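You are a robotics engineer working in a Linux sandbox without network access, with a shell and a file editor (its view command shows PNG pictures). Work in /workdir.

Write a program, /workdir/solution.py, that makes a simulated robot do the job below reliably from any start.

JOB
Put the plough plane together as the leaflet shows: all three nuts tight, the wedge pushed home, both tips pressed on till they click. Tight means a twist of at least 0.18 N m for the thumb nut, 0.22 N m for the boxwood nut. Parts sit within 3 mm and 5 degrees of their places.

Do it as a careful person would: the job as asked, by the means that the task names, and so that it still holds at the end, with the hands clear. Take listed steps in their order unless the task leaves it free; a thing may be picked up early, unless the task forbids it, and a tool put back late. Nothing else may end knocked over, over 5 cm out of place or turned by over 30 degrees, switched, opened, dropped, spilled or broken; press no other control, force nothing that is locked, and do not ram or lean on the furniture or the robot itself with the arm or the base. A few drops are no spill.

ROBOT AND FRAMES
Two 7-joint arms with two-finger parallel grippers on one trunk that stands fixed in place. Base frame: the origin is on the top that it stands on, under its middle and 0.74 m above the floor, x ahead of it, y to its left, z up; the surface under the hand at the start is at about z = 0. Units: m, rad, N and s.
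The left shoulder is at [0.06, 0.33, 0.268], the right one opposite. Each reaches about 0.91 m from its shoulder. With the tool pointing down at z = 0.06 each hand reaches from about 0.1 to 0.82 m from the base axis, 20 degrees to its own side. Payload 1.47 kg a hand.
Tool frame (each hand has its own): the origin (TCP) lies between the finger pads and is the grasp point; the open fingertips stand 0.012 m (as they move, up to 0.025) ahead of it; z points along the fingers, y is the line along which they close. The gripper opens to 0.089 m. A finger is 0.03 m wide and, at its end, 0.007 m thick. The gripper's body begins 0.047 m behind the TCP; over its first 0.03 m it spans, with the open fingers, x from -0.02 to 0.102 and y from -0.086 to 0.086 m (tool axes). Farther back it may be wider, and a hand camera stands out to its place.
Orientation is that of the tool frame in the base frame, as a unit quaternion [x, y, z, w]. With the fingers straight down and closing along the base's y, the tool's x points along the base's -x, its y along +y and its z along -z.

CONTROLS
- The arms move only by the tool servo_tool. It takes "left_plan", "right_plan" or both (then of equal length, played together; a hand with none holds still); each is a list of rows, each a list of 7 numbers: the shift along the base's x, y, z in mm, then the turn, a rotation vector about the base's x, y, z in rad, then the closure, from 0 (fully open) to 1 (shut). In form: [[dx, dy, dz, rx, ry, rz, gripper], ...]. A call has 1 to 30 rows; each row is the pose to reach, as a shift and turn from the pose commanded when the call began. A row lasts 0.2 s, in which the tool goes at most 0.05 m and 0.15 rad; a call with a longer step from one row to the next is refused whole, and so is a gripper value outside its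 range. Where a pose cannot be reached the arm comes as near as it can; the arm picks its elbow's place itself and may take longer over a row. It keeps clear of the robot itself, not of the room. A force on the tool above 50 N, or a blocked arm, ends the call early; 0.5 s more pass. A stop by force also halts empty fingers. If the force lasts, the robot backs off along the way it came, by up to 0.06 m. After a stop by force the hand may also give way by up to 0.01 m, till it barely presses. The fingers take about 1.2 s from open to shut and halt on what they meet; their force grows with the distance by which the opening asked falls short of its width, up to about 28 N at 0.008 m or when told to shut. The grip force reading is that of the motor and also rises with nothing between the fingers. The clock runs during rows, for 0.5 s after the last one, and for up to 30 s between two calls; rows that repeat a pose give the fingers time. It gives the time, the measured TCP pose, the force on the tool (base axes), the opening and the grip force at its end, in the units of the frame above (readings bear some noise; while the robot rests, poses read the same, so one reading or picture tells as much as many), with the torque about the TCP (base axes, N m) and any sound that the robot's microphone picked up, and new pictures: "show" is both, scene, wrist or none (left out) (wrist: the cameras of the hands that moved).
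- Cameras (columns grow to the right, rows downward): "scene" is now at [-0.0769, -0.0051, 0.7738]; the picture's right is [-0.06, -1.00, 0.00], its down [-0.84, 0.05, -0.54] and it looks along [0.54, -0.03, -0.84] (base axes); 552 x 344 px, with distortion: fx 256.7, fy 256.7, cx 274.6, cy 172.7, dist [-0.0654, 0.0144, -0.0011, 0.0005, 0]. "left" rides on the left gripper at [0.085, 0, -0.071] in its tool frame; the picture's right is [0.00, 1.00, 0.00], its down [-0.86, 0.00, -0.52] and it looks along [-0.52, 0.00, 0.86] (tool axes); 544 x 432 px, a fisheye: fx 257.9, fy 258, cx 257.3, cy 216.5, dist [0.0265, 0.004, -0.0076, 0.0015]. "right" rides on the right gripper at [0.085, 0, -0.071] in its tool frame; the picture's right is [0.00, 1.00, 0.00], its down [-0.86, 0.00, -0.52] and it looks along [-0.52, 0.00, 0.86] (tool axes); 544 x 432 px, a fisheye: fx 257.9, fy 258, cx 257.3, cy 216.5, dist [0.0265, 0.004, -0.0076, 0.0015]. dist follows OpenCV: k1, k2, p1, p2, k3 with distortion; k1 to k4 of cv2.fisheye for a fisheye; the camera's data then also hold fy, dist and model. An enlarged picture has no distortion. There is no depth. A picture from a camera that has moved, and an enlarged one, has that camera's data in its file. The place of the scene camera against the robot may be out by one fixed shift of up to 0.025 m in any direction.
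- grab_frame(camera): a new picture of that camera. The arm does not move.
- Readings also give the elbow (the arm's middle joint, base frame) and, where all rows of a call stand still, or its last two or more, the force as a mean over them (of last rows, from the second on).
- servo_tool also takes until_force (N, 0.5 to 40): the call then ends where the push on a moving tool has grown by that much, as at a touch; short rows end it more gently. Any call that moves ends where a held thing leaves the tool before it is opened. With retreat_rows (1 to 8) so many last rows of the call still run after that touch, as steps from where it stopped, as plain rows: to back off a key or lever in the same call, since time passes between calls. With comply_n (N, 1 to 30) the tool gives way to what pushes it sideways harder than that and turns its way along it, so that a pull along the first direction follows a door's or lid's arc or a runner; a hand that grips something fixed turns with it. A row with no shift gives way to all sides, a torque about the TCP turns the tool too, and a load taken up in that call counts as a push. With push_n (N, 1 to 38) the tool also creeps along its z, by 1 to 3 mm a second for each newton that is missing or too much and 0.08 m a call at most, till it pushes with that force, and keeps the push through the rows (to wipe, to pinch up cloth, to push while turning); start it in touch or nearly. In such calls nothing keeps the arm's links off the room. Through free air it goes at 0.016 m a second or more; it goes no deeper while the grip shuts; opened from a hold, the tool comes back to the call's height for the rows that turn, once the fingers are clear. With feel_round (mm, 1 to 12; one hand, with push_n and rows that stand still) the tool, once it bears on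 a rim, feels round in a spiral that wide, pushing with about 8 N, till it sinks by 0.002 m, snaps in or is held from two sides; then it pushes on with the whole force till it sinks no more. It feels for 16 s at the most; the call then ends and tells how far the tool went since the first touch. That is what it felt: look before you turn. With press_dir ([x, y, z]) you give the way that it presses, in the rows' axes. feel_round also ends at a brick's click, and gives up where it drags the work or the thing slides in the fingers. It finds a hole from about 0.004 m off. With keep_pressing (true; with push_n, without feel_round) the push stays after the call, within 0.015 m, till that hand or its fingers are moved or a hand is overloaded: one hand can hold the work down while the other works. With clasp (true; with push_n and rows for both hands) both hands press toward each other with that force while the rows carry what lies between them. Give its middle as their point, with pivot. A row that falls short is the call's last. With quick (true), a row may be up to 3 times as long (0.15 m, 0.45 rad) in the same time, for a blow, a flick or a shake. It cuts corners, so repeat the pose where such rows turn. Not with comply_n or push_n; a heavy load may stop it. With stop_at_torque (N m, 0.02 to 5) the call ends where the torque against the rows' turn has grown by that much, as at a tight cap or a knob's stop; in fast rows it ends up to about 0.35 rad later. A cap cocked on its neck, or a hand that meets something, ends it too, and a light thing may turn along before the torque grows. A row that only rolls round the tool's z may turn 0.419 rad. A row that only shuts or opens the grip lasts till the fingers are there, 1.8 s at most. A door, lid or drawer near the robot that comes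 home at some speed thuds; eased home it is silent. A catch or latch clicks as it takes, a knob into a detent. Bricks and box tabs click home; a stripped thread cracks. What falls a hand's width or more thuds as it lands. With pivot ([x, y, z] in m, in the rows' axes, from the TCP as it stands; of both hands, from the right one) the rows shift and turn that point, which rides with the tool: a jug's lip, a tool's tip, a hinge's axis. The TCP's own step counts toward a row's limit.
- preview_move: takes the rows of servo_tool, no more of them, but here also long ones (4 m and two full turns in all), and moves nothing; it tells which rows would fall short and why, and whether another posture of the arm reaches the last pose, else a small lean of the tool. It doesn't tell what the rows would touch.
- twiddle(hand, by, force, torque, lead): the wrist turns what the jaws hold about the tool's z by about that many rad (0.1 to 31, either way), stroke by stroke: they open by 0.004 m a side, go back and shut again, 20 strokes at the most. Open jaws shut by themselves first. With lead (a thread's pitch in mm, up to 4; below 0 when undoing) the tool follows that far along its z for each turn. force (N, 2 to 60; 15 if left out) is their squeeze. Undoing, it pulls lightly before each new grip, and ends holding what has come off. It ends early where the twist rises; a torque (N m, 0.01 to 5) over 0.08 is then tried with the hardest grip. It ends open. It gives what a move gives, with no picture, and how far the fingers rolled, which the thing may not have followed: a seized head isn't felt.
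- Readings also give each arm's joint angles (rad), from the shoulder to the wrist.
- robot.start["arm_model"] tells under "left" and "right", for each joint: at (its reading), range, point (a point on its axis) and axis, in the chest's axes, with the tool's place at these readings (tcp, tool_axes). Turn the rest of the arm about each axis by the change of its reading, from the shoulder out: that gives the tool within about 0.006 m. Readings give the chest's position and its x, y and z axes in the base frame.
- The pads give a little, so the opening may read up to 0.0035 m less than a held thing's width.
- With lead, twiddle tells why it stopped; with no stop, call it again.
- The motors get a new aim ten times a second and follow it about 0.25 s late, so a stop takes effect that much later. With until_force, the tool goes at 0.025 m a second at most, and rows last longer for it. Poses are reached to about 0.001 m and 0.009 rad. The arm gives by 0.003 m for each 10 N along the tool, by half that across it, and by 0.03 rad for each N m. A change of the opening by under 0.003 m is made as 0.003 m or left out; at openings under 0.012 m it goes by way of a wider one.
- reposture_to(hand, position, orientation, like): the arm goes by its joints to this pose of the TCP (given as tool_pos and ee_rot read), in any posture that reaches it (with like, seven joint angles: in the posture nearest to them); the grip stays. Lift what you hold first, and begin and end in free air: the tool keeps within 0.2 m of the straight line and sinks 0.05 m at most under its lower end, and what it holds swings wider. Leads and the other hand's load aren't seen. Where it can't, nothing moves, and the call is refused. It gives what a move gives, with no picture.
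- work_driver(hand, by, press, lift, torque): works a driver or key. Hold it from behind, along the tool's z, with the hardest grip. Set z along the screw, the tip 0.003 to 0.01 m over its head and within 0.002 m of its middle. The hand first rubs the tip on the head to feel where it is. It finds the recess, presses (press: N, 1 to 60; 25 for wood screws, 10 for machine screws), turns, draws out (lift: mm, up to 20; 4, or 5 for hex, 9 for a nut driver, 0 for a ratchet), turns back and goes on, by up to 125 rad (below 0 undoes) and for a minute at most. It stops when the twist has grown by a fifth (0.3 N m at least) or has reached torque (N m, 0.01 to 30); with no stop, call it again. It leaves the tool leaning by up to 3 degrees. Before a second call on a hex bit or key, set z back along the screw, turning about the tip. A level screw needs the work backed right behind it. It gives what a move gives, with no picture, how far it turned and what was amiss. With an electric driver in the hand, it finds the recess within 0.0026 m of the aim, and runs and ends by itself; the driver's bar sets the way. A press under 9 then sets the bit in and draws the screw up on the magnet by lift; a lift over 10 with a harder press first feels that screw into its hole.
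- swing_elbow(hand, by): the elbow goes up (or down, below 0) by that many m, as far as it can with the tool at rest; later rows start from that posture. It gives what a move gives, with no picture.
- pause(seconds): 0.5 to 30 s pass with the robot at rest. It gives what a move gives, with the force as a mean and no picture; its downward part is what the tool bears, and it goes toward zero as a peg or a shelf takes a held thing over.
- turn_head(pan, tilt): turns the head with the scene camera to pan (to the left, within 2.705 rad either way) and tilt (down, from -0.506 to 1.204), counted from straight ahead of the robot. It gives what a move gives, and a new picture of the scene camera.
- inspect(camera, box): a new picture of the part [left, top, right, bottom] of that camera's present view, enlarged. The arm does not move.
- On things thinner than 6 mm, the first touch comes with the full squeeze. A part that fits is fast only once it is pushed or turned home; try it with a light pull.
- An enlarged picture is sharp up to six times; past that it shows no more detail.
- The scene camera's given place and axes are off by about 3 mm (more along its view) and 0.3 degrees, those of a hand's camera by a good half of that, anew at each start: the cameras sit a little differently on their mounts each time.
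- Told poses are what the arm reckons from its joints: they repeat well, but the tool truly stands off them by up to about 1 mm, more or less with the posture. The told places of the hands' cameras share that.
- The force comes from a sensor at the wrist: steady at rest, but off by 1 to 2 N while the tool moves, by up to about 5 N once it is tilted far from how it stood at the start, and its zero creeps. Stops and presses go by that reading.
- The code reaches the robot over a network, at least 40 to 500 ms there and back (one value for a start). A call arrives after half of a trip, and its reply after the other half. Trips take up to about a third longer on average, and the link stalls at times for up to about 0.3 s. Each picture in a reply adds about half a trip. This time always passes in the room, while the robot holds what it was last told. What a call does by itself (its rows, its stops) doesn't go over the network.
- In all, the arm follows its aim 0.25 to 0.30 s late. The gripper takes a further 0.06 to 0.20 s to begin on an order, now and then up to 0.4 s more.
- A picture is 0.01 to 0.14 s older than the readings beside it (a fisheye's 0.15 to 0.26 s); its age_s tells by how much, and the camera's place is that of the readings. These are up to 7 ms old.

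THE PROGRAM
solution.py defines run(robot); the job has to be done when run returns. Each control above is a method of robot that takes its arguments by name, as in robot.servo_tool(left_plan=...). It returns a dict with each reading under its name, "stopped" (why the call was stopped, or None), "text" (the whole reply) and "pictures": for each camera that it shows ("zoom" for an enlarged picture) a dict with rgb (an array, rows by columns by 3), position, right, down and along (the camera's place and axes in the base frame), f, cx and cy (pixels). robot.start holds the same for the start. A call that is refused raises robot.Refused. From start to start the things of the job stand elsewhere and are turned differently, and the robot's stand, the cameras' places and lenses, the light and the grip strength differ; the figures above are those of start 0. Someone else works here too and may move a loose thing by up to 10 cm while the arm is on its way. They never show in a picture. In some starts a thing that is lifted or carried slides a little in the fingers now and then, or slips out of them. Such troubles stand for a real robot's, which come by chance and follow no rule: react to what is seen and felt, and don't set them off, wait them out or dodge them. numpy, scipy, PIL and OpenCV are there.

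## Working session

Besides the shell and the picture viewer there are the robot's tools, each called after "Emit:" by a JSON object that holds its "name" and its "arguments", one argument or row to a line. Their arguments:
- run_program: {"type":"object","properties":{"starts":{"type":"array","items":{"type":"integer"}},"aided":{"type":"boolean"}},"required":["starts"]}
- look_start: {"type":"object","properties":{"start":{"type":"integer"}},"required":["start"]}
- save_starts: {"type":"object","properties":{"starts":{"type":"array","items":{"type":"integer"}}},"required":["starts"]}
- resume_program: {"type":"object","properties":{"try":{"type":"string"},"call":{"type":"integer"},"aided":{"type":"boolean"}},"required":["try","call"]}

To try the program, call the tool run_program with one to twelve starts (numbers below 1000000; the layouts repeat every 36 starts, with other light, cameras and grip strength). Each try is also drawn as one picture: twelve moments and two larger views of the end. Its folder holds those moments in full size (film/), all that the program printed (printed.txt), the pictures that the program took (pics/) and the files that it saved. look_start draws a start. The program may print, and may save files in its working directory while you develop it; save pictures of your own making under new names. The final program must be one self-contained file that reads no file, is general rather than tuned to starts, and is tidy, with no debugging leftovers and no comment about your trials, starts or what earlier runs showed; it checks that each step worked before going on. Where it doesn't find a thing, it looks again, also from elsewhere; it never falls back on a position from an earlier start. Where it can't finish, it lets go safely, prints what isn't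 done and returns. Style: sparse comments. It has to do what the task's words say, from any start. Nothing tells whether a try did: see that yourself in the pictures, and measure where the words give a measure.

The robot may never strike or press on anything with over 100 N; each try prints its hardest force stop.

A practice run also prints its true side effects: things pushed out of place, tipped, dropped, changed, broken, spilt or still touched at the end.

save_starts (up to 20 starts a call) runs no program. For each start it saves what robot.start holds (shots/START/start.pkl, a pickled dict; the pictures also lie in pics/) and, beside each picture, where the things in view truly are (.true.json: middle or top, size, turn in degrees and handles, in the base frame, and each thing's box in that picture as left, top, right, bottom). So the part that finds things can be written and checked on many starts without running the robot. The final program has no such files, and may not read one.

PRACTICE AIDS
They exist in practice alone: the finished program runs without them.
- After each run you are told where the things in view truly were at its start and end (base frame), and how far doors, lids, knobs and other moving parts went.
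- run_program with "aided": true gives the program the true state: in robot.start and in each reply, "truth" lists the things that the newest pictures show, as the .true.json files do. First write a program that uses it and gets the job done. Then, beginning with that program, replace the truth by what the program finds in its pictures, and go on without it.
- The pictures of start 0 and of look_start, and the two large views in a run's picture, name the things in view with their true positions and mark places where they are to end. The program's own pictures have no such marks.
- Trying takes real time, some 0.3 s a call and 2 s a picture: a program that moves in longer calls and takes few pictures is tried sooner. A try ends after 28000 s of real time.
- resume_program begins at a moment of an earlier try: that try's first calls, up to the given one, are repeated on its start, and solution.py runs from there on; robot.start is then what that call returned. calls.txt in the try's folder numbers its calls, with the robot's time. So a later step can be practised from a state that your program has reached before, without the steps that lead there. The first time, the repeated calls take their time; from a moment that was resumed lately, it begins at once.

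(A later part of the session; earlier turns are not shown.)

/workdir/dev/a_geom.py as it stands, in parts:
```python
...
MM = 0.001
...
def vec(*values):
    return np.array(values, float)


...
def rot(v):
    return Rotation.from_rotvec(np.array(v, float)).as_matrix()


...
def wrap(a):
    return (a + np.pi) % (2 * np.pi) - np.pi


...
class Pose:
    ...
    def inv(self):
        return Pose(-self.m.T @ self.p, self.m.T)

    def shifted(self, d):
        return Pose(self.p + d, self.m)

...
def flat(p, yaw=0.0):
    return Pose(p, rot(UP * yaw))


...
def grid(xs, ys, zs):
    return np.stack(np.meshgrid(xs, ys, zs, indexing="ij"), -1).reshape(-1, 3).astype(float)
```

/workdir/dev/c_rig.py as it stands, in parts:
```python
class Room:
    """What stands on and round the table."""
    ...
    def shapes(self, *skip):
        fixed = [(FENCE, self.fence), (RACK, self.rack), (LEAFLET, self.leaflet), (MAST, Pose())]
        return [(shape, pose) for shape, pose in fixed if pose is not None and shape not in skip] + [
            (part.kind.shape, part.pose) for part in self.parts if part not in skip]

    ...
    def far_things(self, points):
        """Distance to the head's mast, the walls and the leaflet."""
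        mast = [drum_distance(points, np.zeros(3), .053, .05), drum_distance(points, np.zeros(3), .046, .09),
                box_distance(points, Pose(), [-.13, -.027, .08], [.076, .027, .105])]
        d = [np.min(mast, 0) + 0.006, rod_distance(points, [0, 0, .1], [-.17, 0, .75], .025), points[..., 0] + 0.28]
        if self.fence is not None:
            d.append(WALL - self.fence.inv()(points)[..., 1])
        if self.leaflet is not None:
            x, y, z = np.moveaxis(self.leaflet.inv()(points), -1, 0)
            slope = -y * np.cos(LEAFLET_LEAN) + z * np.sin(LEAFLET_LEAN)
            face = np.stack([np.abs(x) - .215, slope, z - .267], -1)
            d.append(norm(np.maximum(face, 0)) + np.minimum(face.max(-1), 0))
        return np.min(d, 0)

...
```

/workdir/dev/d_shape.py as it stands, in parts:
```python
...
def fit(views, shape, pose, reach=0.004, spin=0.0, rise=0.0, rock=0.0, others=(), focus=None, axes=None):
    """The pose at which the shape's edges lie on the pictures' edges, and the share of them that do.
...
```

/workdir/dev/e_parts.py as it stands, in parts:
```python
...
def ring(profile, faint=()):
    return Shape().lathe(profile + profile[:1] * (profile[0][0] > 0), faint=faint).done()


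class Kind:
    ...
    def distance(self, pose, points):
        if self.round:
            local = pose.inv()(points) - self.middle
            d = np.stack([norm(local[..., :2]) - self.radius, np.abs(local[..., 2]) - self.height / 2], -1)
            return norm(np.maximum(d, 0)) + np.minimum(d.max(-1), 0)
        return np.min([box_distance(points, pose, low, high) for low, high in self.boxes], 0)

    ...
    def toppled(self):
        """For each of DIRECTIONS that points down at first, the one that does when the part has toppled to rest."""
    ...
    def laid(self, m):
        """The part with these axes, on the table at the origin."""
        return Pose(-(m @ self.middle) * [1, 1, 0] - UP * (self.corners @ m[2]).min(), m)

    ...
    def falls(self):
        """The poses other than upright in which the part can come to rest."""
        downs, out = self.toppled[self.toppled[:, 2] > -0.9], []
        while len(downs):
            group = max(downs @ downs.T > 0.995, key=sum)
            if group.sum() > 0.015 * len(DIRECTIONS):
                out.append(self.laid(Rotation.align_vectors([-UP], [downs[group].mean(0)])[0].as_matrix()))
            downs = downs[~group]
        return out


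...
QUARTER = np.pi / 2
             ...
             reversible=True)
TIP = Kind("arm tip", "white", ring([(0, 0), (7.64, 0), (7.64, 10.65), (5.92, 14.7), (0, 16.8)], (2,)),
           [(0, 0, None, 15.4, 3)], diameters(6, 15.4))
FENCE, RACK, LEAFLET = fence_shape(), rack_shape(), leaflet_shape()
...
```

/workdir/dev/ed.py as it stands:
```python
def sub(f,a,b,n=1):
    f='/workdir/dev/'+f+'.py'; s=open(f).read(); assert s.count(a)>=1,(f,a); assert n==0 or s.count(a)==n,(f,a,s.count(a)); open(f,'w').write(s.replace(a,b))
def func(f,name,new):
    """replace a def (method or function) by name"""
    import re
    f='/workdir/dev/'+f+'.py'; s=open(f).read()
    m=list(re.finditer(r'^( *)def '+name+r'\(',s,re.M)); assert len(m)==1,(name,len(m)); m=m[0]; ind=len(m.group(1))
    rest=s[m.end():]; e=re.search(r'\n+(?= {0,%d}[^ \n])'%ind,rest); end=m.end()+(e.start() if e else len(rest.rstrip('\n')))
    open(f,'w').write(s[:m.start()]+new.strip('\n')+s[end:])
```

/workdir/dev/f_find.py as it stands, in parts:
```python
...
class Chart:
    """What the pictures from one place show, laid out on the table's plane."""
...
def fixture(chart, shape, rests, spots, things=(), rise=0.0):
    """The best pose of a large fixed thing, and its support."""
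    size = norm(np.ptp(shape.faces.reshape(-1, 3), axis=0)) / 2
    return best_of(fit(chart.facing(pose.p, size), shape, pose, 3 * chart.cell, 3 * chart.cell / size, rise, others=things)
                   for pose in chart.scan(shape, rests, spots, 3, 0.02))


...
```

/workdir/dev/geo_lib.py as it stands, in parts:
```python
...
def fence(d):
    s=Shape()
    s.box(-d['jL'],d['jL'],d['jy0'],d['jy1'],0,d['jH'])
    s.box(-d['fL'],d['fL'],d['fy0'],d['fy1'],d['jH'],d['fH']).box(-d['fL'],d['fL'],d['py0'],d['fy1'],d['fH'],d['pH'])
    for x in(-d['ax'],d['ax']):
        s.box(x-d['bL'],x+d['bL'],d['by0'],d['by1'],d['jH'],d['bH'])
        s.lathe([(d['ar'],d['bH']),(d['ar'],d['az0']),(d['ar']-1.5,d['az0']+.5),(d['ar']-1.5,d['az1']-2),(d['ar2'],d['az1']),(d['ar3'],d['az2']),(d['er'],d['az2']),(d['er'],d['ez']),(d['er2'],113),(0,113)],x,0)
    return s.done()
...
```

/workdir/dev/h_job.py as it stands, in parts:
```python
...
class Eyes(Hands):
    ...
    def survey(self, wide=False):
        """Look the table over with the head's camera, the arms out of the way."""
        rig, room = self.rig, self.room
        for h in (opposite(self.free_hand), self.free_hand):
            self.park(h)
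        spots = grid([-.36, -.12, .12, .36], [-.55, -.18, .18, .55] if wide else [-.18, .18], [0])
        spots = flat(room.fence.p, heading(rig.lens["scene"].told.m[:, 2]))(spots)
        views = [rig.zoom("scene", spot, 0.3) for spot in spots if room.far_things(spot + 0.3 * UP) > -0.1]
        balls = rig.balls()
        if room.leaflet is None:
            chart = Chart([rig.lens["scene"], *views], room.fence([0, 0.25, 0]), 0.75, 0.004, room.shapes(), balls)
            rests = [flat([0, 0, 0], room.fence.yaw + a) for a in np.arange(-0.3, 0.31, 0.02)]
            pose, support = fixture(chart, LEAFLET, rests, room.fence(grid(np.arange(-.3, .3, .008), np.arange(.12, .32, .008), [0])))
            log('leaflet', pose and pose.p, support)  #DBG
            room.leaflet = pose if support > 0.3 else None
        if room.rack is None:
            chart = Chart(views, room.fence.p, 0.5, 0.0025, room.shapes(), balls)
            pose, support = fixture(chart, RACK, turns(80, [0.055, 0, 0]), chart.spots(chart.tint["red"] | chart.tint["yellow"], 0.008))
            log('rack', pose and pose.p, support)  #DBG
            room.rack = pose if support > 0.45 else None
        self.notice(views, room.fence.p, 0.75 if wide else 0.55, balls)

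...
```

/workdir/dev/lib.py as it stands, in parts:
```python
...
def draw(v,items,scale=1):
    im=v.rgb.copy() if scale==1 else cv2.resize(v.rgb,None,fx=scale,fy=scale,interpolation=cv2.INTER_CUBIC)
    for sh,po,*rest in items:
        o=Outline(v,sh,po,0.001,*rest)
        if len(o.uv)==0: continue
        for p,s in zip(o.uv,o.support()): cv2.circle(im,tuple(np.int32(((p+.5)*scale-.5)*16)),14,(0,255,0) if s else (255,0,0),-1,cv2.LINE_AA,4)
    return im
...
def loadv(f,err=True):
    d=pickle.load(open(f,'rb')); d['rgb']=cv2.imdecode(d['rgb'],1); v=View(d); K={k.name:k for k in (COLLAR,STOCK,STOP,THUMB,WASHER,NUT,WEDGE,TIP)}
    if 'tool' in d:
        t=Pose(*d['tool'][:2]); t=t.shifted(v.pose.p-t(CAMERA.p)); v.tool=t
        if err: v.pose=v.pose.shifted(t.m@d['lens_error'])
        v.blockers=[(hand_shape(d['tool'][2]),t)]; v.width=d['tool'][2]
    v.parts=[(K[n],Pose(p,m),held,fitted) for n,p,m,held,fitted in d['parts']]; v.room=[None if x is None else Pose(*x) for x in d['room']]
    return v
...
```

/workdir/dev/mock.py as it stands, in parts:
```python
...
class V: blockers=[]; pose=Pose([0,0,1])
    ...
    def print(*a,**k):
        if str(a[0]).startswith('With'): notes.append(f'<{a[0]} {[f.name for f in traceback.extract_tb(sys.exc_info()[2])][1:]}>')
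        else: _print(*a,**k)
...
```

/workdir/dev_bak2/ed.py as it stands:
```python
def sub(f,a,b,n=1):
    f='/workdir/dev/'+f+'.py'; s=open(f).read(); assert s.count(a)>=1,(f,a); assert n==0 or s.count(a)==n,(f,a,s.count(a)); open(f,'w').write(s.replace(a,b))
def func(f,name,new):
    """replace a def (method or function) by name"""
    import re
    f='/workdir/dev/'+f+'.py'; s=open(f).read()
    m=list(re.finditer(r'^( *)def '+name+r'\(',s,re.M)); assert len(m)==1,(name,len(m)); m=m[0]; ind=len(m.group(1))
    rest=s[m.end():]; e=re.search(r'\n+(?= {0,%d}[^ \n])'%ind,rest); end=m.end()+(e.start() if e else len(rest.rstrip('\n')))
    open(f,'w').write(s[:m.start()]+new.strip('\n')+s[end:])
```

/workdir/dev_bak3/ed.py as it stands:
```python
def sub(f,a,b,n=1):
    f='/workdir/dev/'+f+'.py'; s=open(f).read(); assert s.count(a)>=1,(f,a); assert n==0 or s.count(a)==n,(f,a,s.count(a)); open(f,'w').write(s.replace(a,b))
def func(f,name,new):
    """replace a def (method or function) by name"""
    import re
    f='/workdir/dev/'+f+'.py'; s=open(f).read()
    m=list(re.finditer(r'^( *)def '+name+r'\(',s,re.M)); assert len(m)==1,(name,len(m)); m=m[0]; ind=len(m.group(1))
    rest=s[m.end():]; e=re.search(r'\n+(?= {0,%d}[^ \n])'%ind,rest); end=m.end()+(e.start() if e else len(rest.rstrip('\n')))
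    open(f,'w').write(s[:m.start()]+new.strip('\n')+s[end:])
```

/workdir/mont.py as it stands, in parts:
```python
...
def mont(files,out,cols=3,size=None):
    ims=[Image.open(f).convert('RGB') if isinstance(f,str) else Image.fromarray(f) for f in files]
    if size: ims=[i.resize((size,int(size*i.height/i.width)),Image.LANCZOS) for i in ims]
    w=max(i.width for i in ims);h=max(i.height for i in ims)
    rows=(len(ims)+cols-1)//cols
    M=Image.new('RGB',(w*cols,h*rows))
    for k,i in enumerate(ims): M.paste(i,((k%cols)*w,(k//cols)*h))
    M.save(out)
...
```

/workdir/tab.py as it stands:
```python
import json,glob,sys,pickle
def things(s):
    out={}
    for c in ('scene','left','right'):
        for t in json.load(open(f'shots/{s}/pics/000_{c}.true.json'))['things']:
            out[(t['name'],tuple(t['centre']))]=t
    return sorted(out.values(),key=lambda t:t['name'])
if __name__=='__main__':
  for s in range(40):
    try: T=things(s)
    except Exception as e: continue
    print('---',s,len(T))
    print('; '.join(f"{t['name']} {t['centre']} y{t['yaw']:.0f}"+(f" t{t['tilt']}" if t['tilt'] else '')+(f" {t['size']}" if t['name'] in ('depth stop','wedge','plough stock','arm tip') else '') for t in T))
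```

View /tmp/m.jpg

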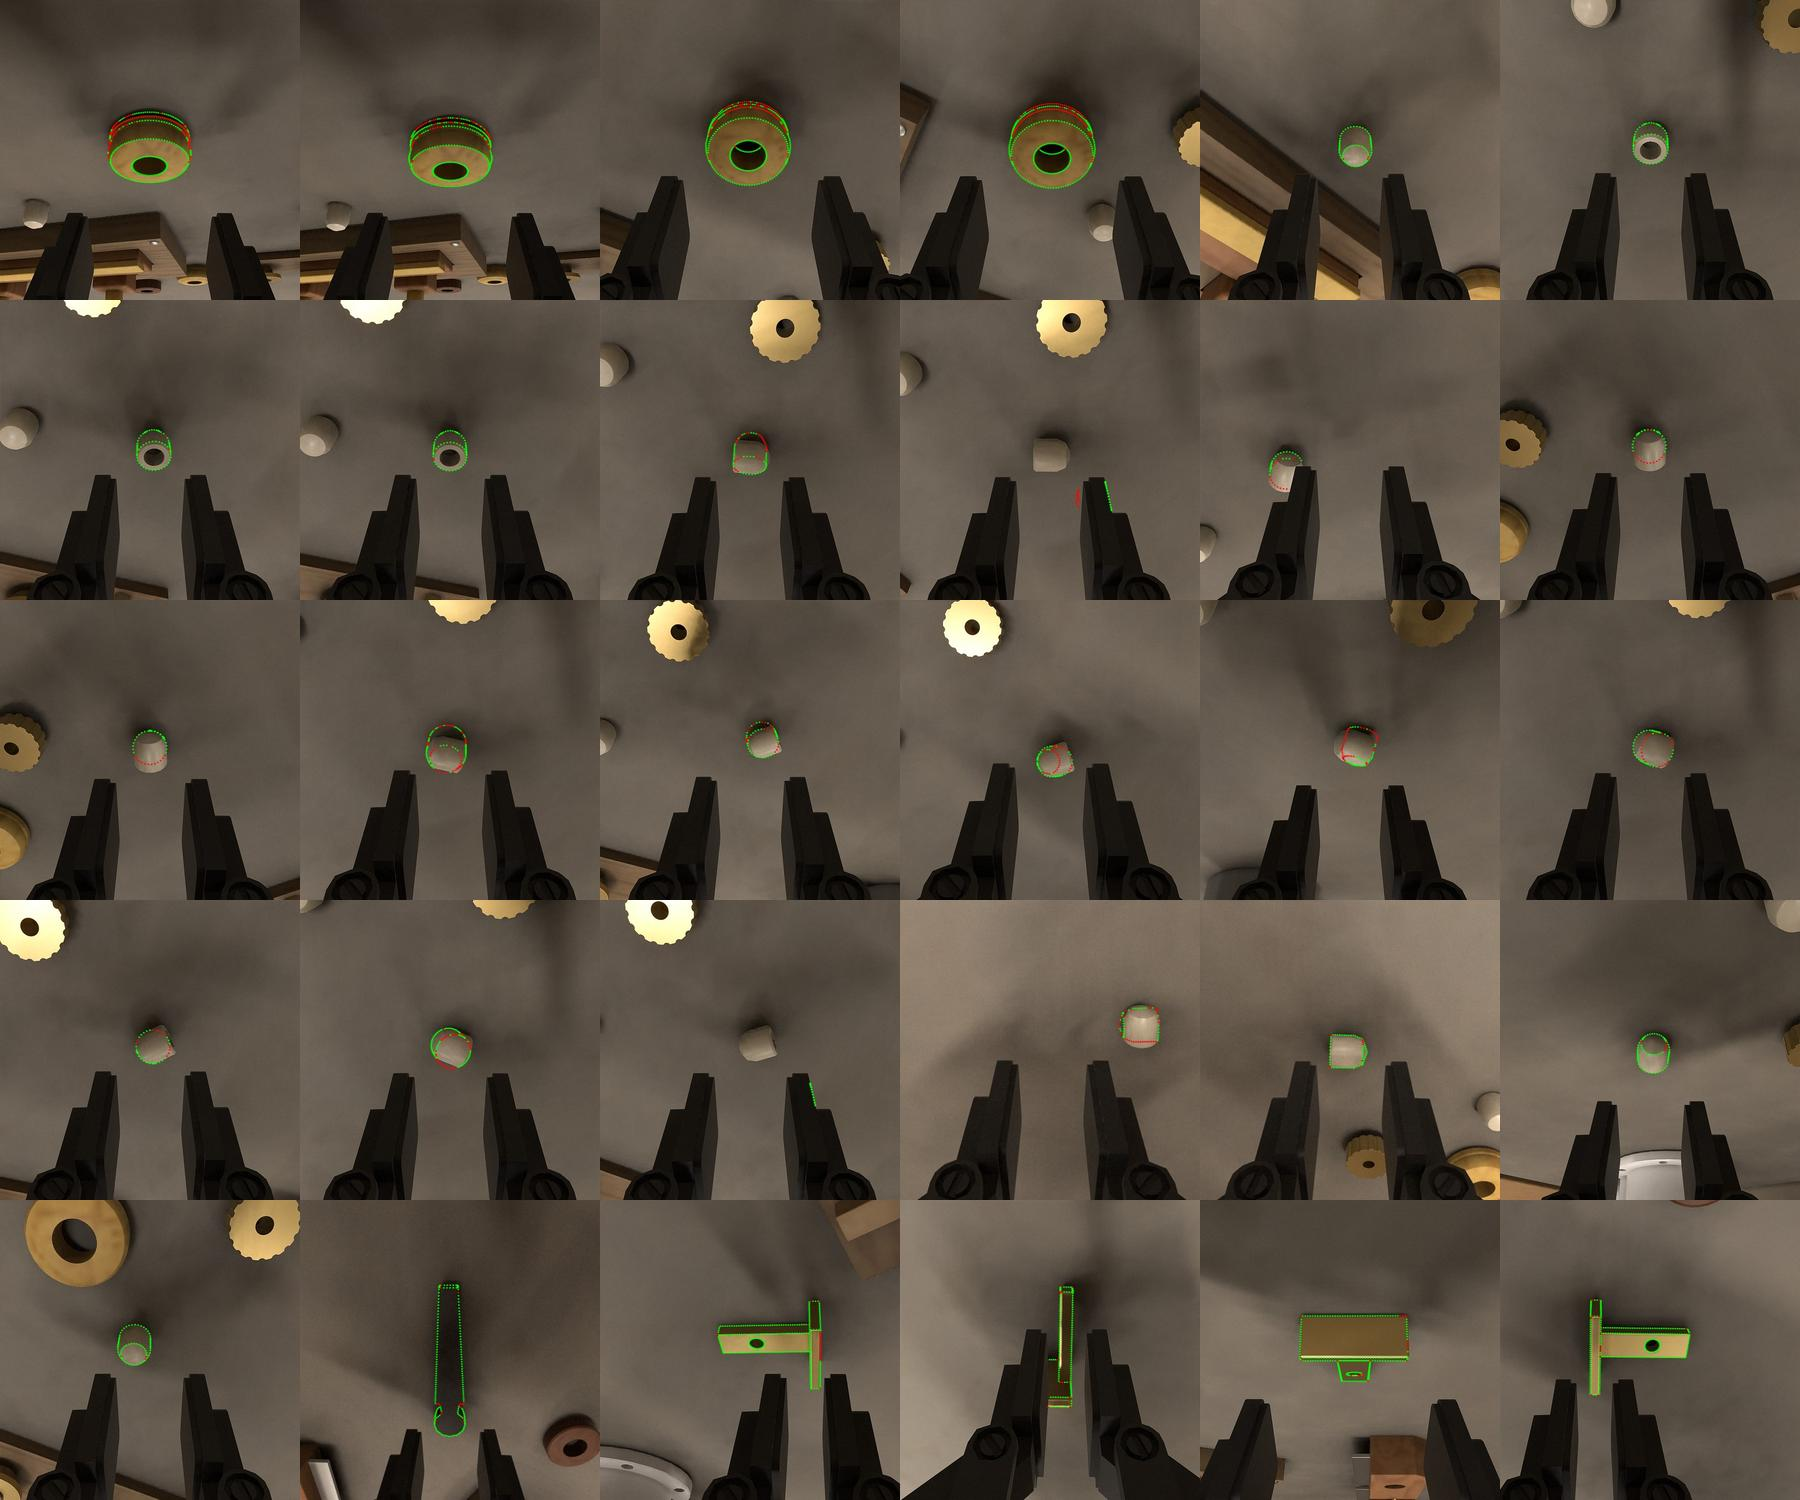

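```bash
cd /workdir && grep -A8 -m1 "^look boxwood" runs/039_start19/log.txt | cut -c1-330; echo; grep -B6 -A3 -m1 "reposture_to was refused" runs/039_start30/log.txt | cut -c1-330; grep -n -A3 "TRUTH new depth stop .587" runs/039_start30/log.txt | cut -c1-200; ls runs/039_start30/v1[3-9]*.pkl | tr '\n' ' '; grep -n "" runs/039_start30/calls.txt | sed -n 85,100p | cut -c1-250
```

```text
look boxwood nut [-1.06 -1.97  0.00] 0.0 0.66 tilt 0.0 [boxwo truth-seen [ 1.72 -0.10 -0.00] tilt 0]
  #21 t62.9 r96 servo left_plan=6 until_force=6 p[0.3588,-0.2084,0.0685] F[-0.1,-1.1,-1.1] T[0.24,-0.04,0.03] w0.0471 g0.1 stopped in row 1 (left hand): the force on the tool changed by as much as was asked; the commanded pose now lies on the row's line, as far along as the tool got
  #22 t64.0 r97 servo left_plan=1 p[0.3587,-0.2077,0.0689] F[-0.4,-1.1,-1.3] T[0.24,-0.08,-0.01] w0.0513 g0.2
  #23 t65.2 r99 servo left_plan=1 p[0.3576,-0.2101,0.073] F[-0.4,-0.8,-1.0] T[0.18,-0.08,-0.01] w0.0513 g0.0
FAILED the boxwood nut was not caught by the fingers ['take:1589', 'lose:1521']
  #24 t71.3 r107 repos like=[0.299,0.679,0.9,1.43,-0.435,1.272,1.733] p[0.4042,-0.1698,0.2003] F[0.1,0.3,-0.1] T[-0.05,0.02,0.0] w0.0513 g0.0
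noticed brass washer [307.09  37.99  17.00] 0.00; brass washer [251.79  38.41  17.00] 0.00; stock [728.56  16.31   0.00] 0.76; wedge [ 701.46 -189.35   -0.00] 0.88; spacer collar [450.58 102.24   0.00] 0.93; thumb nut [ 263.04 -159.10   -0.00] 0.94; spacer collar [ 596.20 -185.71    0.00] 0.86; arm tip [ 458.17 -143.77   -0.00] 
=== now 179.94 [ 0.36 -0.20  0.02]
=========== righting boxwood nut

   lie overturned 90.95 0.26
look thumb nut [0.80 0.45 0.28] -166.02 0.8 tilt 179.74 [thumb truth-seen [ 1.05 -1.63  0.61] tilt 180]
  #88 t168.5 r295 servo right_plan=7 until_force=6 p[0.5321,-0.1762,0.0301] F[-0.2,-0.3,0.7] T[0.06,-0.09,-0.02] w0.0336 g0.0
  #89 t169.9 r297 servo right_plan=1 p[0.532,-0.1762,0.0301] F[-0.4,-0.3,0.7] T[0.05,-0.08,-0.01] w0.0259 g27.7
    TRUTH new thumb nut [ 531.00 -177.00   67.00] yaw -75.0 tilt 180
  #90 t172.5 r302 servo right_plan=2 p[0.5319,-0.1769,0.0896] F[-0.2,0.0,-0.4] T[0.02,-0.01,0.0] w0.0259 g27.4
FAILED reposture_to was refused: it found no way there; nothing moved ['shelve:1723', 'put_down:1624', 'go:1412', 'travel:1001', 'call:775']
FAILED reposture_to was refused: it found no way there; nothing moved ['recover:2078', 'shelve:1723', 'put_down:1624', 'go:1412', 'travel:1001', 'call:775']
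=== now 179.74 [ 0.53 -0.18  0.01]
    TRUTH new thumb nut [ 523.00 -178.00   64.00] yaw -72.0 tilt 99
285:    TRUTH new depth stop [587.00 -81.00  15.00] yaw -77.0 tilt 90
286-  #158 t331.1 r582 servo left_plan=1 p[0.5696,-0.111,0.0427] F[0.1,-0.5,0.7] T[0.01,0.1,0.09] w0.0307 g0.3
287-  #159 t333.0 r584 servo left_plan=6 p[0.5285,-0.1194,0.042] F[0.5,-0.4,0.4] T[0.01,0.07,0.04] w0.0307 g0.1
288-  #160 t334.1 r585 servo left_plan=2 p[0.5024,-0.1242,0.0787] F[0.3,-0.5,0.3] T[0.02,0.05,0.07] w0.0307 g0.0
runs/039_start30/v131.pkl runs/039_start30/v140.pkl runs/039_start30/v143.pkl runs/039_start30/v153.pkl runs/039_start30/v164.pkl runs/039_start30/v167.pkl runs/039_start30/v175.pkl runs/039_start30/v178.pkl runs/039_start30/v181.pkl runs/039_start30/v183.pkl runs/039_start30/v186.pkl runs/039_start30/v189.pkl runs/039_start30/v198.pkl 85:85 160.6 s inspect
86:86 165.0 s servo_tool
87:87 165.1 s inspect
88:88 168.5 s servo_tool
89:89 169.9 s servo_tool
90:90 172.5 s servo_tool
91:91 179.2 s servo_tool
92:92 180.4 s servo_tool
93:93 180.4 s inspect
94:94 186.7 s servo_tool
95:95 186.8 s inspect
96:96 192.4 s servo_tool
97:97 195.0 s reposture_to
98:98 196.3 s servo_tool
99:99 196.4 s inspect
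100:100 200.9 s servo_tool
```

```bash
cd /workdir && cat > /tmp/t3.py <<'EOF'
import pickle,glob
for f in sorted(glob.glob('runs/039_start19/v*.pkl')):
    d=pickle.load(open(f,'rb'))
    t=[t for t in d['truth'] if t['name']=='leaflet']
    if t: print(f[-7:-4],t[0]['centre'],t[0]['yaw'],d['room'][2] and d['room'][2][0].round(3),end=' | ')
EOF
python3 /tmp/t3.py; echo; sed -n 1,32p runs/039_start19/log.txt | cut -c1-260 | tail -22; grep -E "leant|blocked|stopped" runs/039_start19/log.txt | cut -c1-60,150-400
```

```text
001 [0.459, -0.373, 0.133] 180.0 None | 002 [0.459, -0.373, 0.133] 180.0 None | 003 [0.459, -0.373, 0.133] 180.0 None | 008 [0.459, -0.373, 0.133] 180.0 None | 009 [0.459, -0.373, 0.133] 180.0 None | 010 [0.459, -0.373, 0.133] 180.0 None | 011 [0.459, -0.373, 0.133] 180.0 None | 012 [0.459, -0.373, 0.133] 180.0 None | 013 [0.459, -0.373, 0.133] 180.0 None | 014 [0.459, -0.373, 0.133] 180.0 None | 015 [0.459, -0.373, 0.133] 180.0 None | 016 [0.459, -0.373, 0.133] 180.0 None | 017 [0.459, -0.373, 0.133] 180.0 None | 020 [0.457, -0.383, 0.133] -179.0 None | 025 [0.458, -0.385, 0.133] -178.0 None | 028 [0.457, -0.386, 0.133] -178.0 None | 030 [0.457, -0.386, 0.133] -178.0 None | 040 [0.457, -0.386, 0.133] -178.0 None | 049 [0.457, -0.386, 0.133] -178.0 None | 058 [0.457, -0.386, 0.133] -178.0 None | 061 [0.457, -0.386, 0.133] -178.0 None | 063 [0.457, -0.386, 0.133] -178.0 None | 065 [0.457, -0.386, 0.133] -178.0 None | 074 [0.457, -0.386, 0.133] -178.0 None | 077 [0.457, -0.386, 0.133] -178.0 None | 079 [0.457, -0.386, 0.133] -178.0 None | 081 [0.457, -0.386, 0.133] -178.0 None | 083 [0.457, -0.386, 0.133] -178.0 None | 085 [0.457, -0.386, 0.133] -178.0 None | 095 [0.457, -0.386, 0.133] -178.0 None | 098 [0.457, -0.386, 0.133] -178.0 None | 100 [0.457, -0.386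, 0.133] -178.0 None | 102 [0.457, -0.386, 0.133] -178.0 None | 104 [0.457, -0.386, 0.133] -178.0 None | 106 [0.457, -0.386, 0.133] -178.0 None | 108 [0.457, -0.386, 0.133] -178.0 None | 110 [0.457, -0.386, 0.133] -178.0 None | 116 [0.457, -0.386, 0.133] -178.0 None | 118 [0.457, -0.386, 0.133] -178.0 None | 120 [0.457, -0.386, 0.133] -178.0 None | 122 [0.457, -0.386, 0.133] -178.0 None | 123 [0.457, -0.386, 0.133] -178.0 None | 126 [0.457, -0.386, 0.133] -178.0 None | 130 [0.457, -0.386, 0.133] -178.0 None | 133 [0.457, -0.386, 0.133] -178.0 None | 142 [0.457, -0.386, 0.133] -178.0 None | 145 [0.457, -0.386, 0.133] -178.0 None | 155 [0.457, -0.386, 0.133] -178.0 None | 165 [0.457, -0.386, 0.133] -178.0 None | 174 [0.457, -0.386, 0.133] -178.0 None | 177 [0.457, -0.386, 0.133] -178.0 None | 186 [0.457, -0.386, 0.133] -178.0 None | 189 [0.457, -0.386, 0.133] -178.0 None | 200 [0.457, -0.386, 0.133] -178.0 None | 203 [0.457, -0.386, 0.133] -178.0 None | 
calib left [ 1.14  0.80 -4.11] 0.95
  #18 t58.6 r88 servo left_plan=21 p[0.3581,-0.2082,0.0724] F[-0.3,-0.8,-0.9] T[0.17,-0.06,0.0] w0.0888 g0.1
  #19 t60.5 r92 servo left_plan=1 p[0.3585,-0.2081,0.0729] F[-0.4,-1.1,-1.1] T[0.22,-0.08,0.01] w0.0471 g0.0
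look boxwood nut [-1.06 -1.97  0.00] 0.0 0.66 tilt 0.0 [boxwo truth-seen [ 1.72 -0.10 -0.00] tilt 0]
  #21 t62.9 r96 servo left_plan=6 until_force=6 p[0.3588,-0.2084,0.0685] F[-0.1,-1.1,-1.1] T[0.24,-0.04,0.03] w0.0471 g0.1 stopped in row 1 (left hand): the force on the tool changed by as much as was asked; the commanded pose now lies on the row's line, as fa
  #22 t64.0 r97 servo left_plan=1 p[0.3587,-0.2077,0.0689] F[-0.4,-1.1,-1.3] T[0.24,-0.08,-0.01] w0.0513 g0.2
  #23 t65.2 r99 servo left_plan=1 p[0.3576,-0.2101,0.073] F[-0.4,-0.8,-1.0] T[0.18,-0.08,-0.01] w0.0513 g0.0
FAILED the boxwood nut was not caught by the fingers ['take:1589', 'lose:1521']
  #24 t71.3 r107 repos like=[0.299,0.679,0.9,1.43,-0.435,1.272,1.733] p[0.4042,-0.1698,0.2003] F[0.1,0.3,-0.1] T[-0.05,0.02,0.0] w0.0513 g0.0
noticed brass washer [307.09  37.99  17.00] 0.00; brass washer [251.79  38.41  17.00] 0.00; stock [728.56  16.31   0.00] 0.76; wedge [ 701.46 -189.35   -0.00] 0.88; spacer collar [450.58 102.24   0.00] 0.93; thumb nut [ 263.04 -159.10   -0.00] 0.94; spacer col
=== now 179.94 [ 0.36 -0.20  0.02]
=========== righting boxwood nut
=== now 179.94 [ 0.36 -0.20  0.02]
  #26 t81.2 r123 servo left_plan=21 p[0.359,-0.2127,0.0726] F[0.2,0.2,0.4] T[-0.02,-0.01,0.04] w0.0513 g0.1
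  #27 t82.8 r125 servo left_plan=1 p[0.358,-0.2122,0.0726] F[-0.4,-0.9,-1.1] T[0.2,-0.08,-0.01] w0.0471 g0.1
   lie upright 0.0 0.47
   lie upright 0.0 0.47
   lie upright 0.0 0.16
   lie overturned 179.04 0.38
   lie overturned 179.6 0.44
   lie overturned 174.87 0.42
   lie propped 173.91 0.4
  #21 t62.9 r96 servo left_plan=6 until_force=6 p[0.3588,-0.d): the force on the tool changed by as much as was asked; the commanded pose now lies on the row's line, as far along as the tool got
  #36 t112.4 r177 servo left_plan=7 until_force=4 p[0.3202,-): the force on the tool changed by as much as was asked; the commanded pose now lies on the row's line, as far along as the tool got
  #44 t129.0 r207 servo left_plan=7 until_force=4 p[0.3211,-: the force on the tool changed by as much as was asked; the commanded pose now lies on the row's line, as far along as the tool got
  #90 t249.6 r417 servo left_plan=7 until_force=4 p[0.2089,-): the force on the tool changed by as much as was asked; the commanded pose now lies on the row's line, as far along as the tool got
  #137 t371.0 r608 servo left_plan=7 until_force=4 p[0.1685,d): the force on the tool changed by as much as was asked; the commanded pose now lies on the row's line, as far along as the tool got
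  #159 t426.4 r692 servo right_plan=7 until_force=4 p[0.4916d): the force on the tool changed by as much as was asked; the commanded pose now lies on the row's line, as far along as the tool got
```

```bash
cd /workdir && grep -E "^leaflet|^rack|^fence" runs/039_start19/log.txt; for f in runs/03[0-9]_*/log.txt runs/02[6-9]_*/log.txt; do echo -n "$(dirname $f | cut -c6-) "; grep -E "^leaflet" $f | head -2 | tr '\n' ' '; echo; done | grep leaflet
```

```text
fence [ 0.51 -0.04 -0.01] [(array([ 0.50, -0.03, -0.00]), np.float64(0.73)), (array([ 0.50, -0.03, -0.00]), np.float64(0.79))]
leaflet [ 0.31 -0.23 -0.00] 0.24
rack [0.31 0.04 0.00] 0.81
030_start107 leaflet [ 0.44  0.28 -0.00] 0.53 
030_start108 leaflet [ 0.61  0.27 -0.00] 0.42 
030_start81 leaflet [ 0.55 -0.25 -0.00] 0.61 
030_start89 leaflet [ 0.51  0.26 -0.00] 0.42 
031_start110 leaflet [ 0.39 -0.25 -0.00] 0.76 
031_start116 leaflet [ 0.41  0.27 -0.00] 0.88 
031_start117 leaflet [ 0.55 -0.28 -0.00] 1.0 
031_start118 leaflet [ 0.45 -0.26 -0.00] 0.87 
031_start125 leaflet [ 0.50  0.26 -0.00] 0.86 
031_start132 leaflet [ 0.53  0.01 -0.00] 0.82 
031_start137 leaflet [ 0.50 -0.28 -0.00] 0.8 
031_start143 leaflet [ 0.44  0.29 -0.00] 0.97 
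039_start19 leaflet [ 0.31 -0.23 -0.00] 0.24 
039_start30 leaflet [ 0.48  0.28 -0.00] 0.83 
027_start73 leaflet [ 0.43  0.25 -0.00] 0.55 
027_start79 leaflet [ 0.40 -0.28 -0.00] 0.62 
027_start85 leaflet [ 0.47 -0.26 -0.00] 0.56 
027_start91 leaflet [ 0.47 -0.28 -0.00] 0.57 
028_start101 leaflet [ 0.49 -0.25 -0.00] 0.57 
028_start107 leaflet [ 0.44  0.28 -0.00] 0.53 
028_start108 leaflet [ 0.61  0.27 -0.00] 0.42 
028_start74 leaflet [ 0.40 -0.25 -0.00] 0.52 
028_start81 leaflet [ 0.55 -0.25 -0.00] 0.61 
028_start82 leaflet [ 0.46 -0.26 -0.00] 0.53 
028_start89 leaflet [ 0.50  0.23 -0.00] 0.41 
028_start96 leaflet [ 0.50  0.03 -0.00] 0.53 
029_start107 leaflet [ 0.44  0.28 -0.00] 0.53 
029_start108 leaflet [ 0.61  0.27 -0.00] 0.41 
029_start81 leaflet [ 0.55 -0.25 -0.00] 0.61 
029_start89 leaflet [ 0.50  0.23 -0.00] 0.41 
```

```bash
cd /workdir && cat > /tmp/t4.py <<'EOF'
PIECES=('a_geom','b_arm','d_shape','e_parts','c_rig','f_find','g_plan','h_job')
exec(open('/workdir/dev/lib.py').read())
from PIL import Image
fs=sorted(glob.glob('runs/039_start19/v0[01]*.pkl'))
out=[]
for f in fs:
    d=pickle.load(open(f,'rb'))
    if d['camera']=='scene':
        v=loadv(f); out.append(f'/tmp/s{len(out)}.png'); Image.fromarray(draw(v,[(LEAFLET,flat([.459+.012,-.277,0],np.pi))])).save(out[-1])
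out.append('shots/19/pics/000_scene.png' if len(glob.glob('shots/19/pics/000_scene.png')) else glob.glob('shots/19/pics/*scene.png')[0])
print(out); mont('/tmp/m.jpg',4,400,out)
EOF
python3 /tmp/t4.py; cat mont.py
```

```text
['/tmp/s0.png', '/tmp/s1.png', '/tmp/s2.png', '/tmp/s3.png', '/tmp/s4.png', '/tmp/s5.png', '/tmp/s6.png', '/tmp/s7.png', '/tmp/s8.png', 'shots/19/pics/000_scene.png']
import sys
from PIL import Image
def mont(files,out,cols=3,size=None):
    ims=[Image.open(f).convert('RGB') if isinstance(f,str) else Image.fromarray(f) for f in files]
    if size: ims=[i.resize((size,int(size*i.height/i.width)),Image.LANCZOS) for i in ims]
    w=max(i.width for i in ims);h=max(i.height for i in ims)
    rows=(len(ims)+cols-1)//cols
    M=Image.new('RGB',(w*cols,h*rows))
    for k,i in enumerate(ims): M.paste(i,((k%cols)*w,(k//cols)*h))
    M.save(out)
if __name__=='__main__':
    mont(sys.argv[4:],sys.argv[1],int(sys.argv[2]),int(sys.argv[3]) or None)Traceback (most recent call last):
  File "/tmp/t4.py", line 11, in <module>
    print(out); mont('/tmp/m.jpg',4,400,out)
                ~~~~^^^^^^^^^^^^^^^^^^^^^^^^
  File "/workdir/mont.py", line 4, in mont
    ims=[Image.open(f).convert('RGB') if isinstance(f,str) else Image.fromarray(f) for f in files]
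         ~~~~~~~~~~^^^
    fp = builtins.open(filename, "rb")
IsADirectoryError: [Errno 21] Is a directory: '/'
```

```bash
cd /workdir && sed -i "s#mont('/tmp/m.jpg',4,400,out)#mont(out,'/tmp/m.jpg',4,400)#" /tmp/t4.py && python3 /tmp/t4.py >/dev/null && echo ok
```

```text
ok
```

View /tmp/m.jpg

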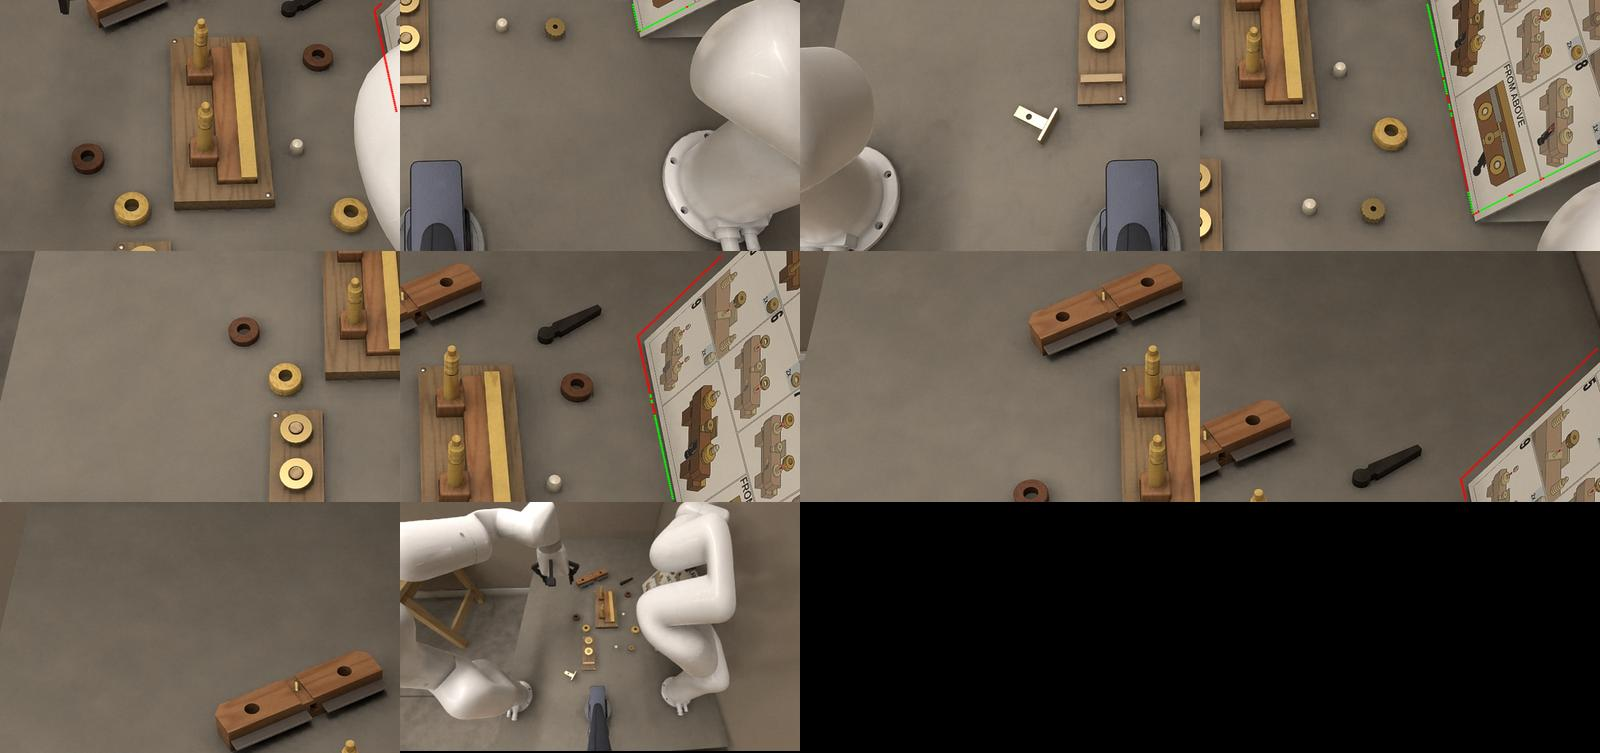

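```bash
cd /workdir && cat > /tmp/t5.py <<'EOF'
PIECES=('a_geom','b_arm','d_shape','e_parts','c_rig','f_find','g_plan','h_job')
exec(open('/workdir/dev/lib.py').read())
d=pickle.load(open(glob.glob('runs/026_start*/survey.pkl')[0],'rb'))
print(type(d),{k:(type(v).__name__,len(v) if hasattr(v,'__len__') else '') for k,v in d.items()})
print(len(glob.glob('runs/026_start*/survey.pkl')))
EOF
python3 /tmp/t5.py; cat /tmp/d3.py | head -50
```

```text
<class 'dict'> {'truth': ('list', 224), 'start': ('dict', 24), 'sets': ('list', 4), 'parked': ('dict', 12)}
12
PIECES=('a_geom','b_arm','d_shape','e_parts','c_rig','f_find')
exec(open('/workdir/dev/lib.py').read())
from tab import things
r=sys.argv[1]; n=int(r.split('start')[1])%36; d=pickle.load(open(r+'/ck0.pkl','rb'))
V=[v for v in (loadv(g) for g in sorted(glob.glob(r+'/v0*.pkl'))[3:11]) if not hasattr(v,'tool')]
for v in V: v.pose=v.pose.shifted(d['misc'][2]['scene'])
R=Room(); R.fence,R.rack,R.leaflet=[Pose(*x) for x in d['room']]; R.parts=[Part(WASHER,R.rack*p) for p in PEGS]
note=print
print([t['centre'] for t in things(n) if t['name']=='arm tip'])
ch=Chart(V,R.fence.p,.55,.0012,R.shapes(RACK))
P=detect(V,R.fence.p,.55,{TIP:2},R)
IM=[]
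for t in things(n):
    if t['name']=='arm tip':
        c=vec(*t['centre']); v=ch.facing(c,.02)[0]; po,s=fit([v],TIP.shape,Pose(c*[1,1,0]),.004); print(c,po.p,s, 'tint',ch.tint['white'][ch.cover([(TIP.shape,po)])].mean())
        u=np.int32(v.project(c)*4); IM+=[draw(v,it,4)[u[1]-150:u[1]+150,u[0]-150:u[0]+150] for it in([],[(TIP.shape,po)])]
mont(IM,'/tmp/m.png',4)
```

```bash
cd /workdir && cat > /tmp/t5.py <<'EOF'
PIECES=('a_geom','b_arm','d_shape','e_parts','c_rig','f_find','g_plan','h_job')
exec(open('/workdir/dev/lib.py').read())
import os
from tab import things
for r in sorted(glob.glob('runs/02[7-9]_start*')+glob.glob('runs/03[019]_start*')):
    if not os.path.exists(r+'/v011.pkl'): continue
    n=int(r.split('start')[1])%36
    V=[v for v in (loadv(g) for g in sorted(glob.glob(r+'/v0[01]*.pkl'))[3:12]) if not hasattr(v,'tool')][:8]
    R=Room(); R.fence=V[-1].room[0]
    # lens error from the fence in the tiles
    f,s=fit(V,FENCE,R.fence,.03,.01,rise=.015)
    for v in V: v.pose=v.pose.shifted(R.fence.p-f.p)
    chart=Chart(V,R.fence([0,.25,0]),.75,.004,R.shapes())
    rests=[flat([0,0,0],R.fence.yaw+a) for a in np.arange(-.3,.31,.02)]
    pose,support=fixture(chart,LEAFLET,rests,R.fence(grid(np.arange(-.3,.3,.008),np.arange(.12,.32,.008),[0])))
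    t=[t for t in things(n) if t['name']=='leaflet'][0]; T=flat(vec(*t['centre'])*[1,1,0],np.radians(t['yaw']))*Pose([0,-.0965,0])
    print(r,len(V),round(support,2),T.inv()(pose.p)/MM,round(np.degrees(wrap(pose.yaw-T.yaw)),1),'rel',R.fence.inv()(T.p),round(np.degrees(wrap(T.yaw-R.fence.yaw))))
EOF
python3 /tmp/t5.py
```

```text
runs/027_start73 8 0.93 [-3.21  0.55 -0.  ] 0.1 rel [-0.08  0.22  0.  ] 0
runs/027_start79 8 0.92 [-3.1   2.56 -0.  ] 0.0 rel [0.06 0.24 0.  ] -2
runs/027_start85 8 0.99 [-11.02   4.93  -0.  ] -0.4 rel [0.08 0.23 0.  ] 1
runs/027_start91 8 0.96 [-12.09   8.93  -0.  ] -0.5 rel [0.04 0.24 0.  ] 0
runs/028_start101 8 0.99 [-8.96  2.98 -0.  ] -0.4 rel [0.01 0.24 0.  ] -1
runs/028_start107 8 0.99 [-3.14  2.98 -0.  ] 0.0 rel [-0.06  0.25  0.  ] 2
runs/028_start108 8 0.99 [ 0.91  1.77 -0.  ] -0.3 rel [0.1  0.23 0.  ] 3
runs/028_start74 8 0.92 [-9.83  0.42 -0.  ] -0.2 rel [0.01 0.21 0.  ] -4
runs/028_start81 8 0.97 [-11.02   2.77  -0.  ] -0.4 rel [-0.05  0.25  0.  ] 1
runs/028_start82 8 0.98 [-10.42   4.74  -0.  ] 0.2 rel [0.05 0.22 0.  ] -2
runs/028_start89 8 0.95 [15.17  8.94 -0.  ] 0.7 rel [-0.    0.22  0.  ] 0
runs/028_start96 8 0.87 [-4.    3.93 -0.  ] -0.2 rel [0.02 0.22 0.  ] 0
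runs/029_start107 8 0.99 [-3.17  2.98 -0.  ] 0.0 rel [-0.06  0.25  0.  ] 2
runs/029_start108 8 0.99 [ 0.92  1.74 -0.  ] -0.3 rel [0.1  0.23 0.  ] 3
runs/029_start81 8 0.97 [-11.05   2.81  -0.  ] -0.4 rel [-0.05  0.25  0.  ] 1
runs/029_start89 8 0.95 [15.14  8.99 -0.  ] 0.7 rel [-0.    0.22  0.  ] 0
runs/030_start107 8 0.99 [-3.17  2.98 -0.  ] 0.0 rel [-0.06  0.25  0.  ] 2
runs/030_start108 8 0.99 [ 0.91  1.73 -0.  ] -0.3 rel [0.1  0.23 0.  ] 3
runs/030_start81 8 0.97 [-11.05   2.76  -0.  ] -0.4 rel [-0.05  0.25  0.  ] 1
runs/030_start89 8 0.95 [15.22  9.03 -0.  ] 0.7 rel [-0.    0.22  0.  ] 0
runs/031_start110 8 0.96 [-6.46  3.2  -0.  ] -0.6 rel [0.01 0.21 0.  ] -4
runs/031_start116 8 0.97 [12.34  7.35 -0.  ] 0.2 rel [-0.09  0.23  0.  ] -3
runs/031_start117 8 0.96 [-14.26   6.96  -0.  ] -0.5 rel [-0.05  0.25  0.  ] 1
runs/031_start118 8 0.83 [ 7.44  3.99 -0.  ] 0.6 rel [0.05 0.22 0.  ] -2
runs/031_start125 8 0.9 [15.24  7.98 -0.  ] 0.2 rel [-0.    0.22  0.  ] 0
runs/031_start132 8 0.82 [-5.17  4.59 -0.  ] 0.1 rel [0.02 0.22 0.  ] 0
runs/031_start137 8 0.88 [-1.95  4.6  -0.  ] -0.3 rel [0.01 0.24 0.  ] -1
runs/031_start143 8 0.96 [12.95 12.   -0.  ] 0.1 rel [-0.06  0.24  0.  ] 2
runs/039_start19 8 0.87 [-7.29  0.85 -0.  ] -1.2 rel [0.04 0.24 0.  ] 0
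runs/039_start30 8 0.99 [-1.43  2.27 -0.  ] 0.5 rel [-0.02  0.24  0.  ] -2
```

```bash
cd /workdir && cat > /tmp/e3.py <<'EOF'
exec(open('/workdir/dev/ed.py').read())
sub('h_job','Chart([rig.lens["scene"], *views], room.fence([0, 0.25, 0])','Chart(views, room.fence([0, 0.25, 0])')
sub('h_job','room.leaflet = pose if support > 0.3 else None','room.leaflet = pose if support > 0.45 else None')
sub('c_rig','face = np.stack([np.abs(x) - .215, slope, z - .267], -1)','face = np.stack([np.abs(x) - .22, slope - .004, z - .267], -1)')
sub('e_parts','''        downs, out = self.toppled[self.toppled[:, 2] > -0.9], []
''','''        if self.round:
            return [self.laid(rot(angle * Y)) for angle in (QUARTER, np.pi)[:2 - self.reversible]]
        downs, out = self.toppled[self.toppled[:, 2] > -0.9], []
''')
sub('e_parts','ring([(0, 0), (7.64, 0), (7.64, 10.65), (5.92, 14.7), (0, 16.8)], (2,))','ring([(0, 8), (4.5, 8), (4.5, 0), (7.64, 0), (7.64, 10.65), (5.92, 14.7), (0, 16.8)], (1, 4))')
EOF
python3 /tmp/e3.py; python3 mont.py /tmp/m.jpg 6 300 $(ls runs/039_start30/o*look.jpg | head -24)
```

```text
(no output)
```

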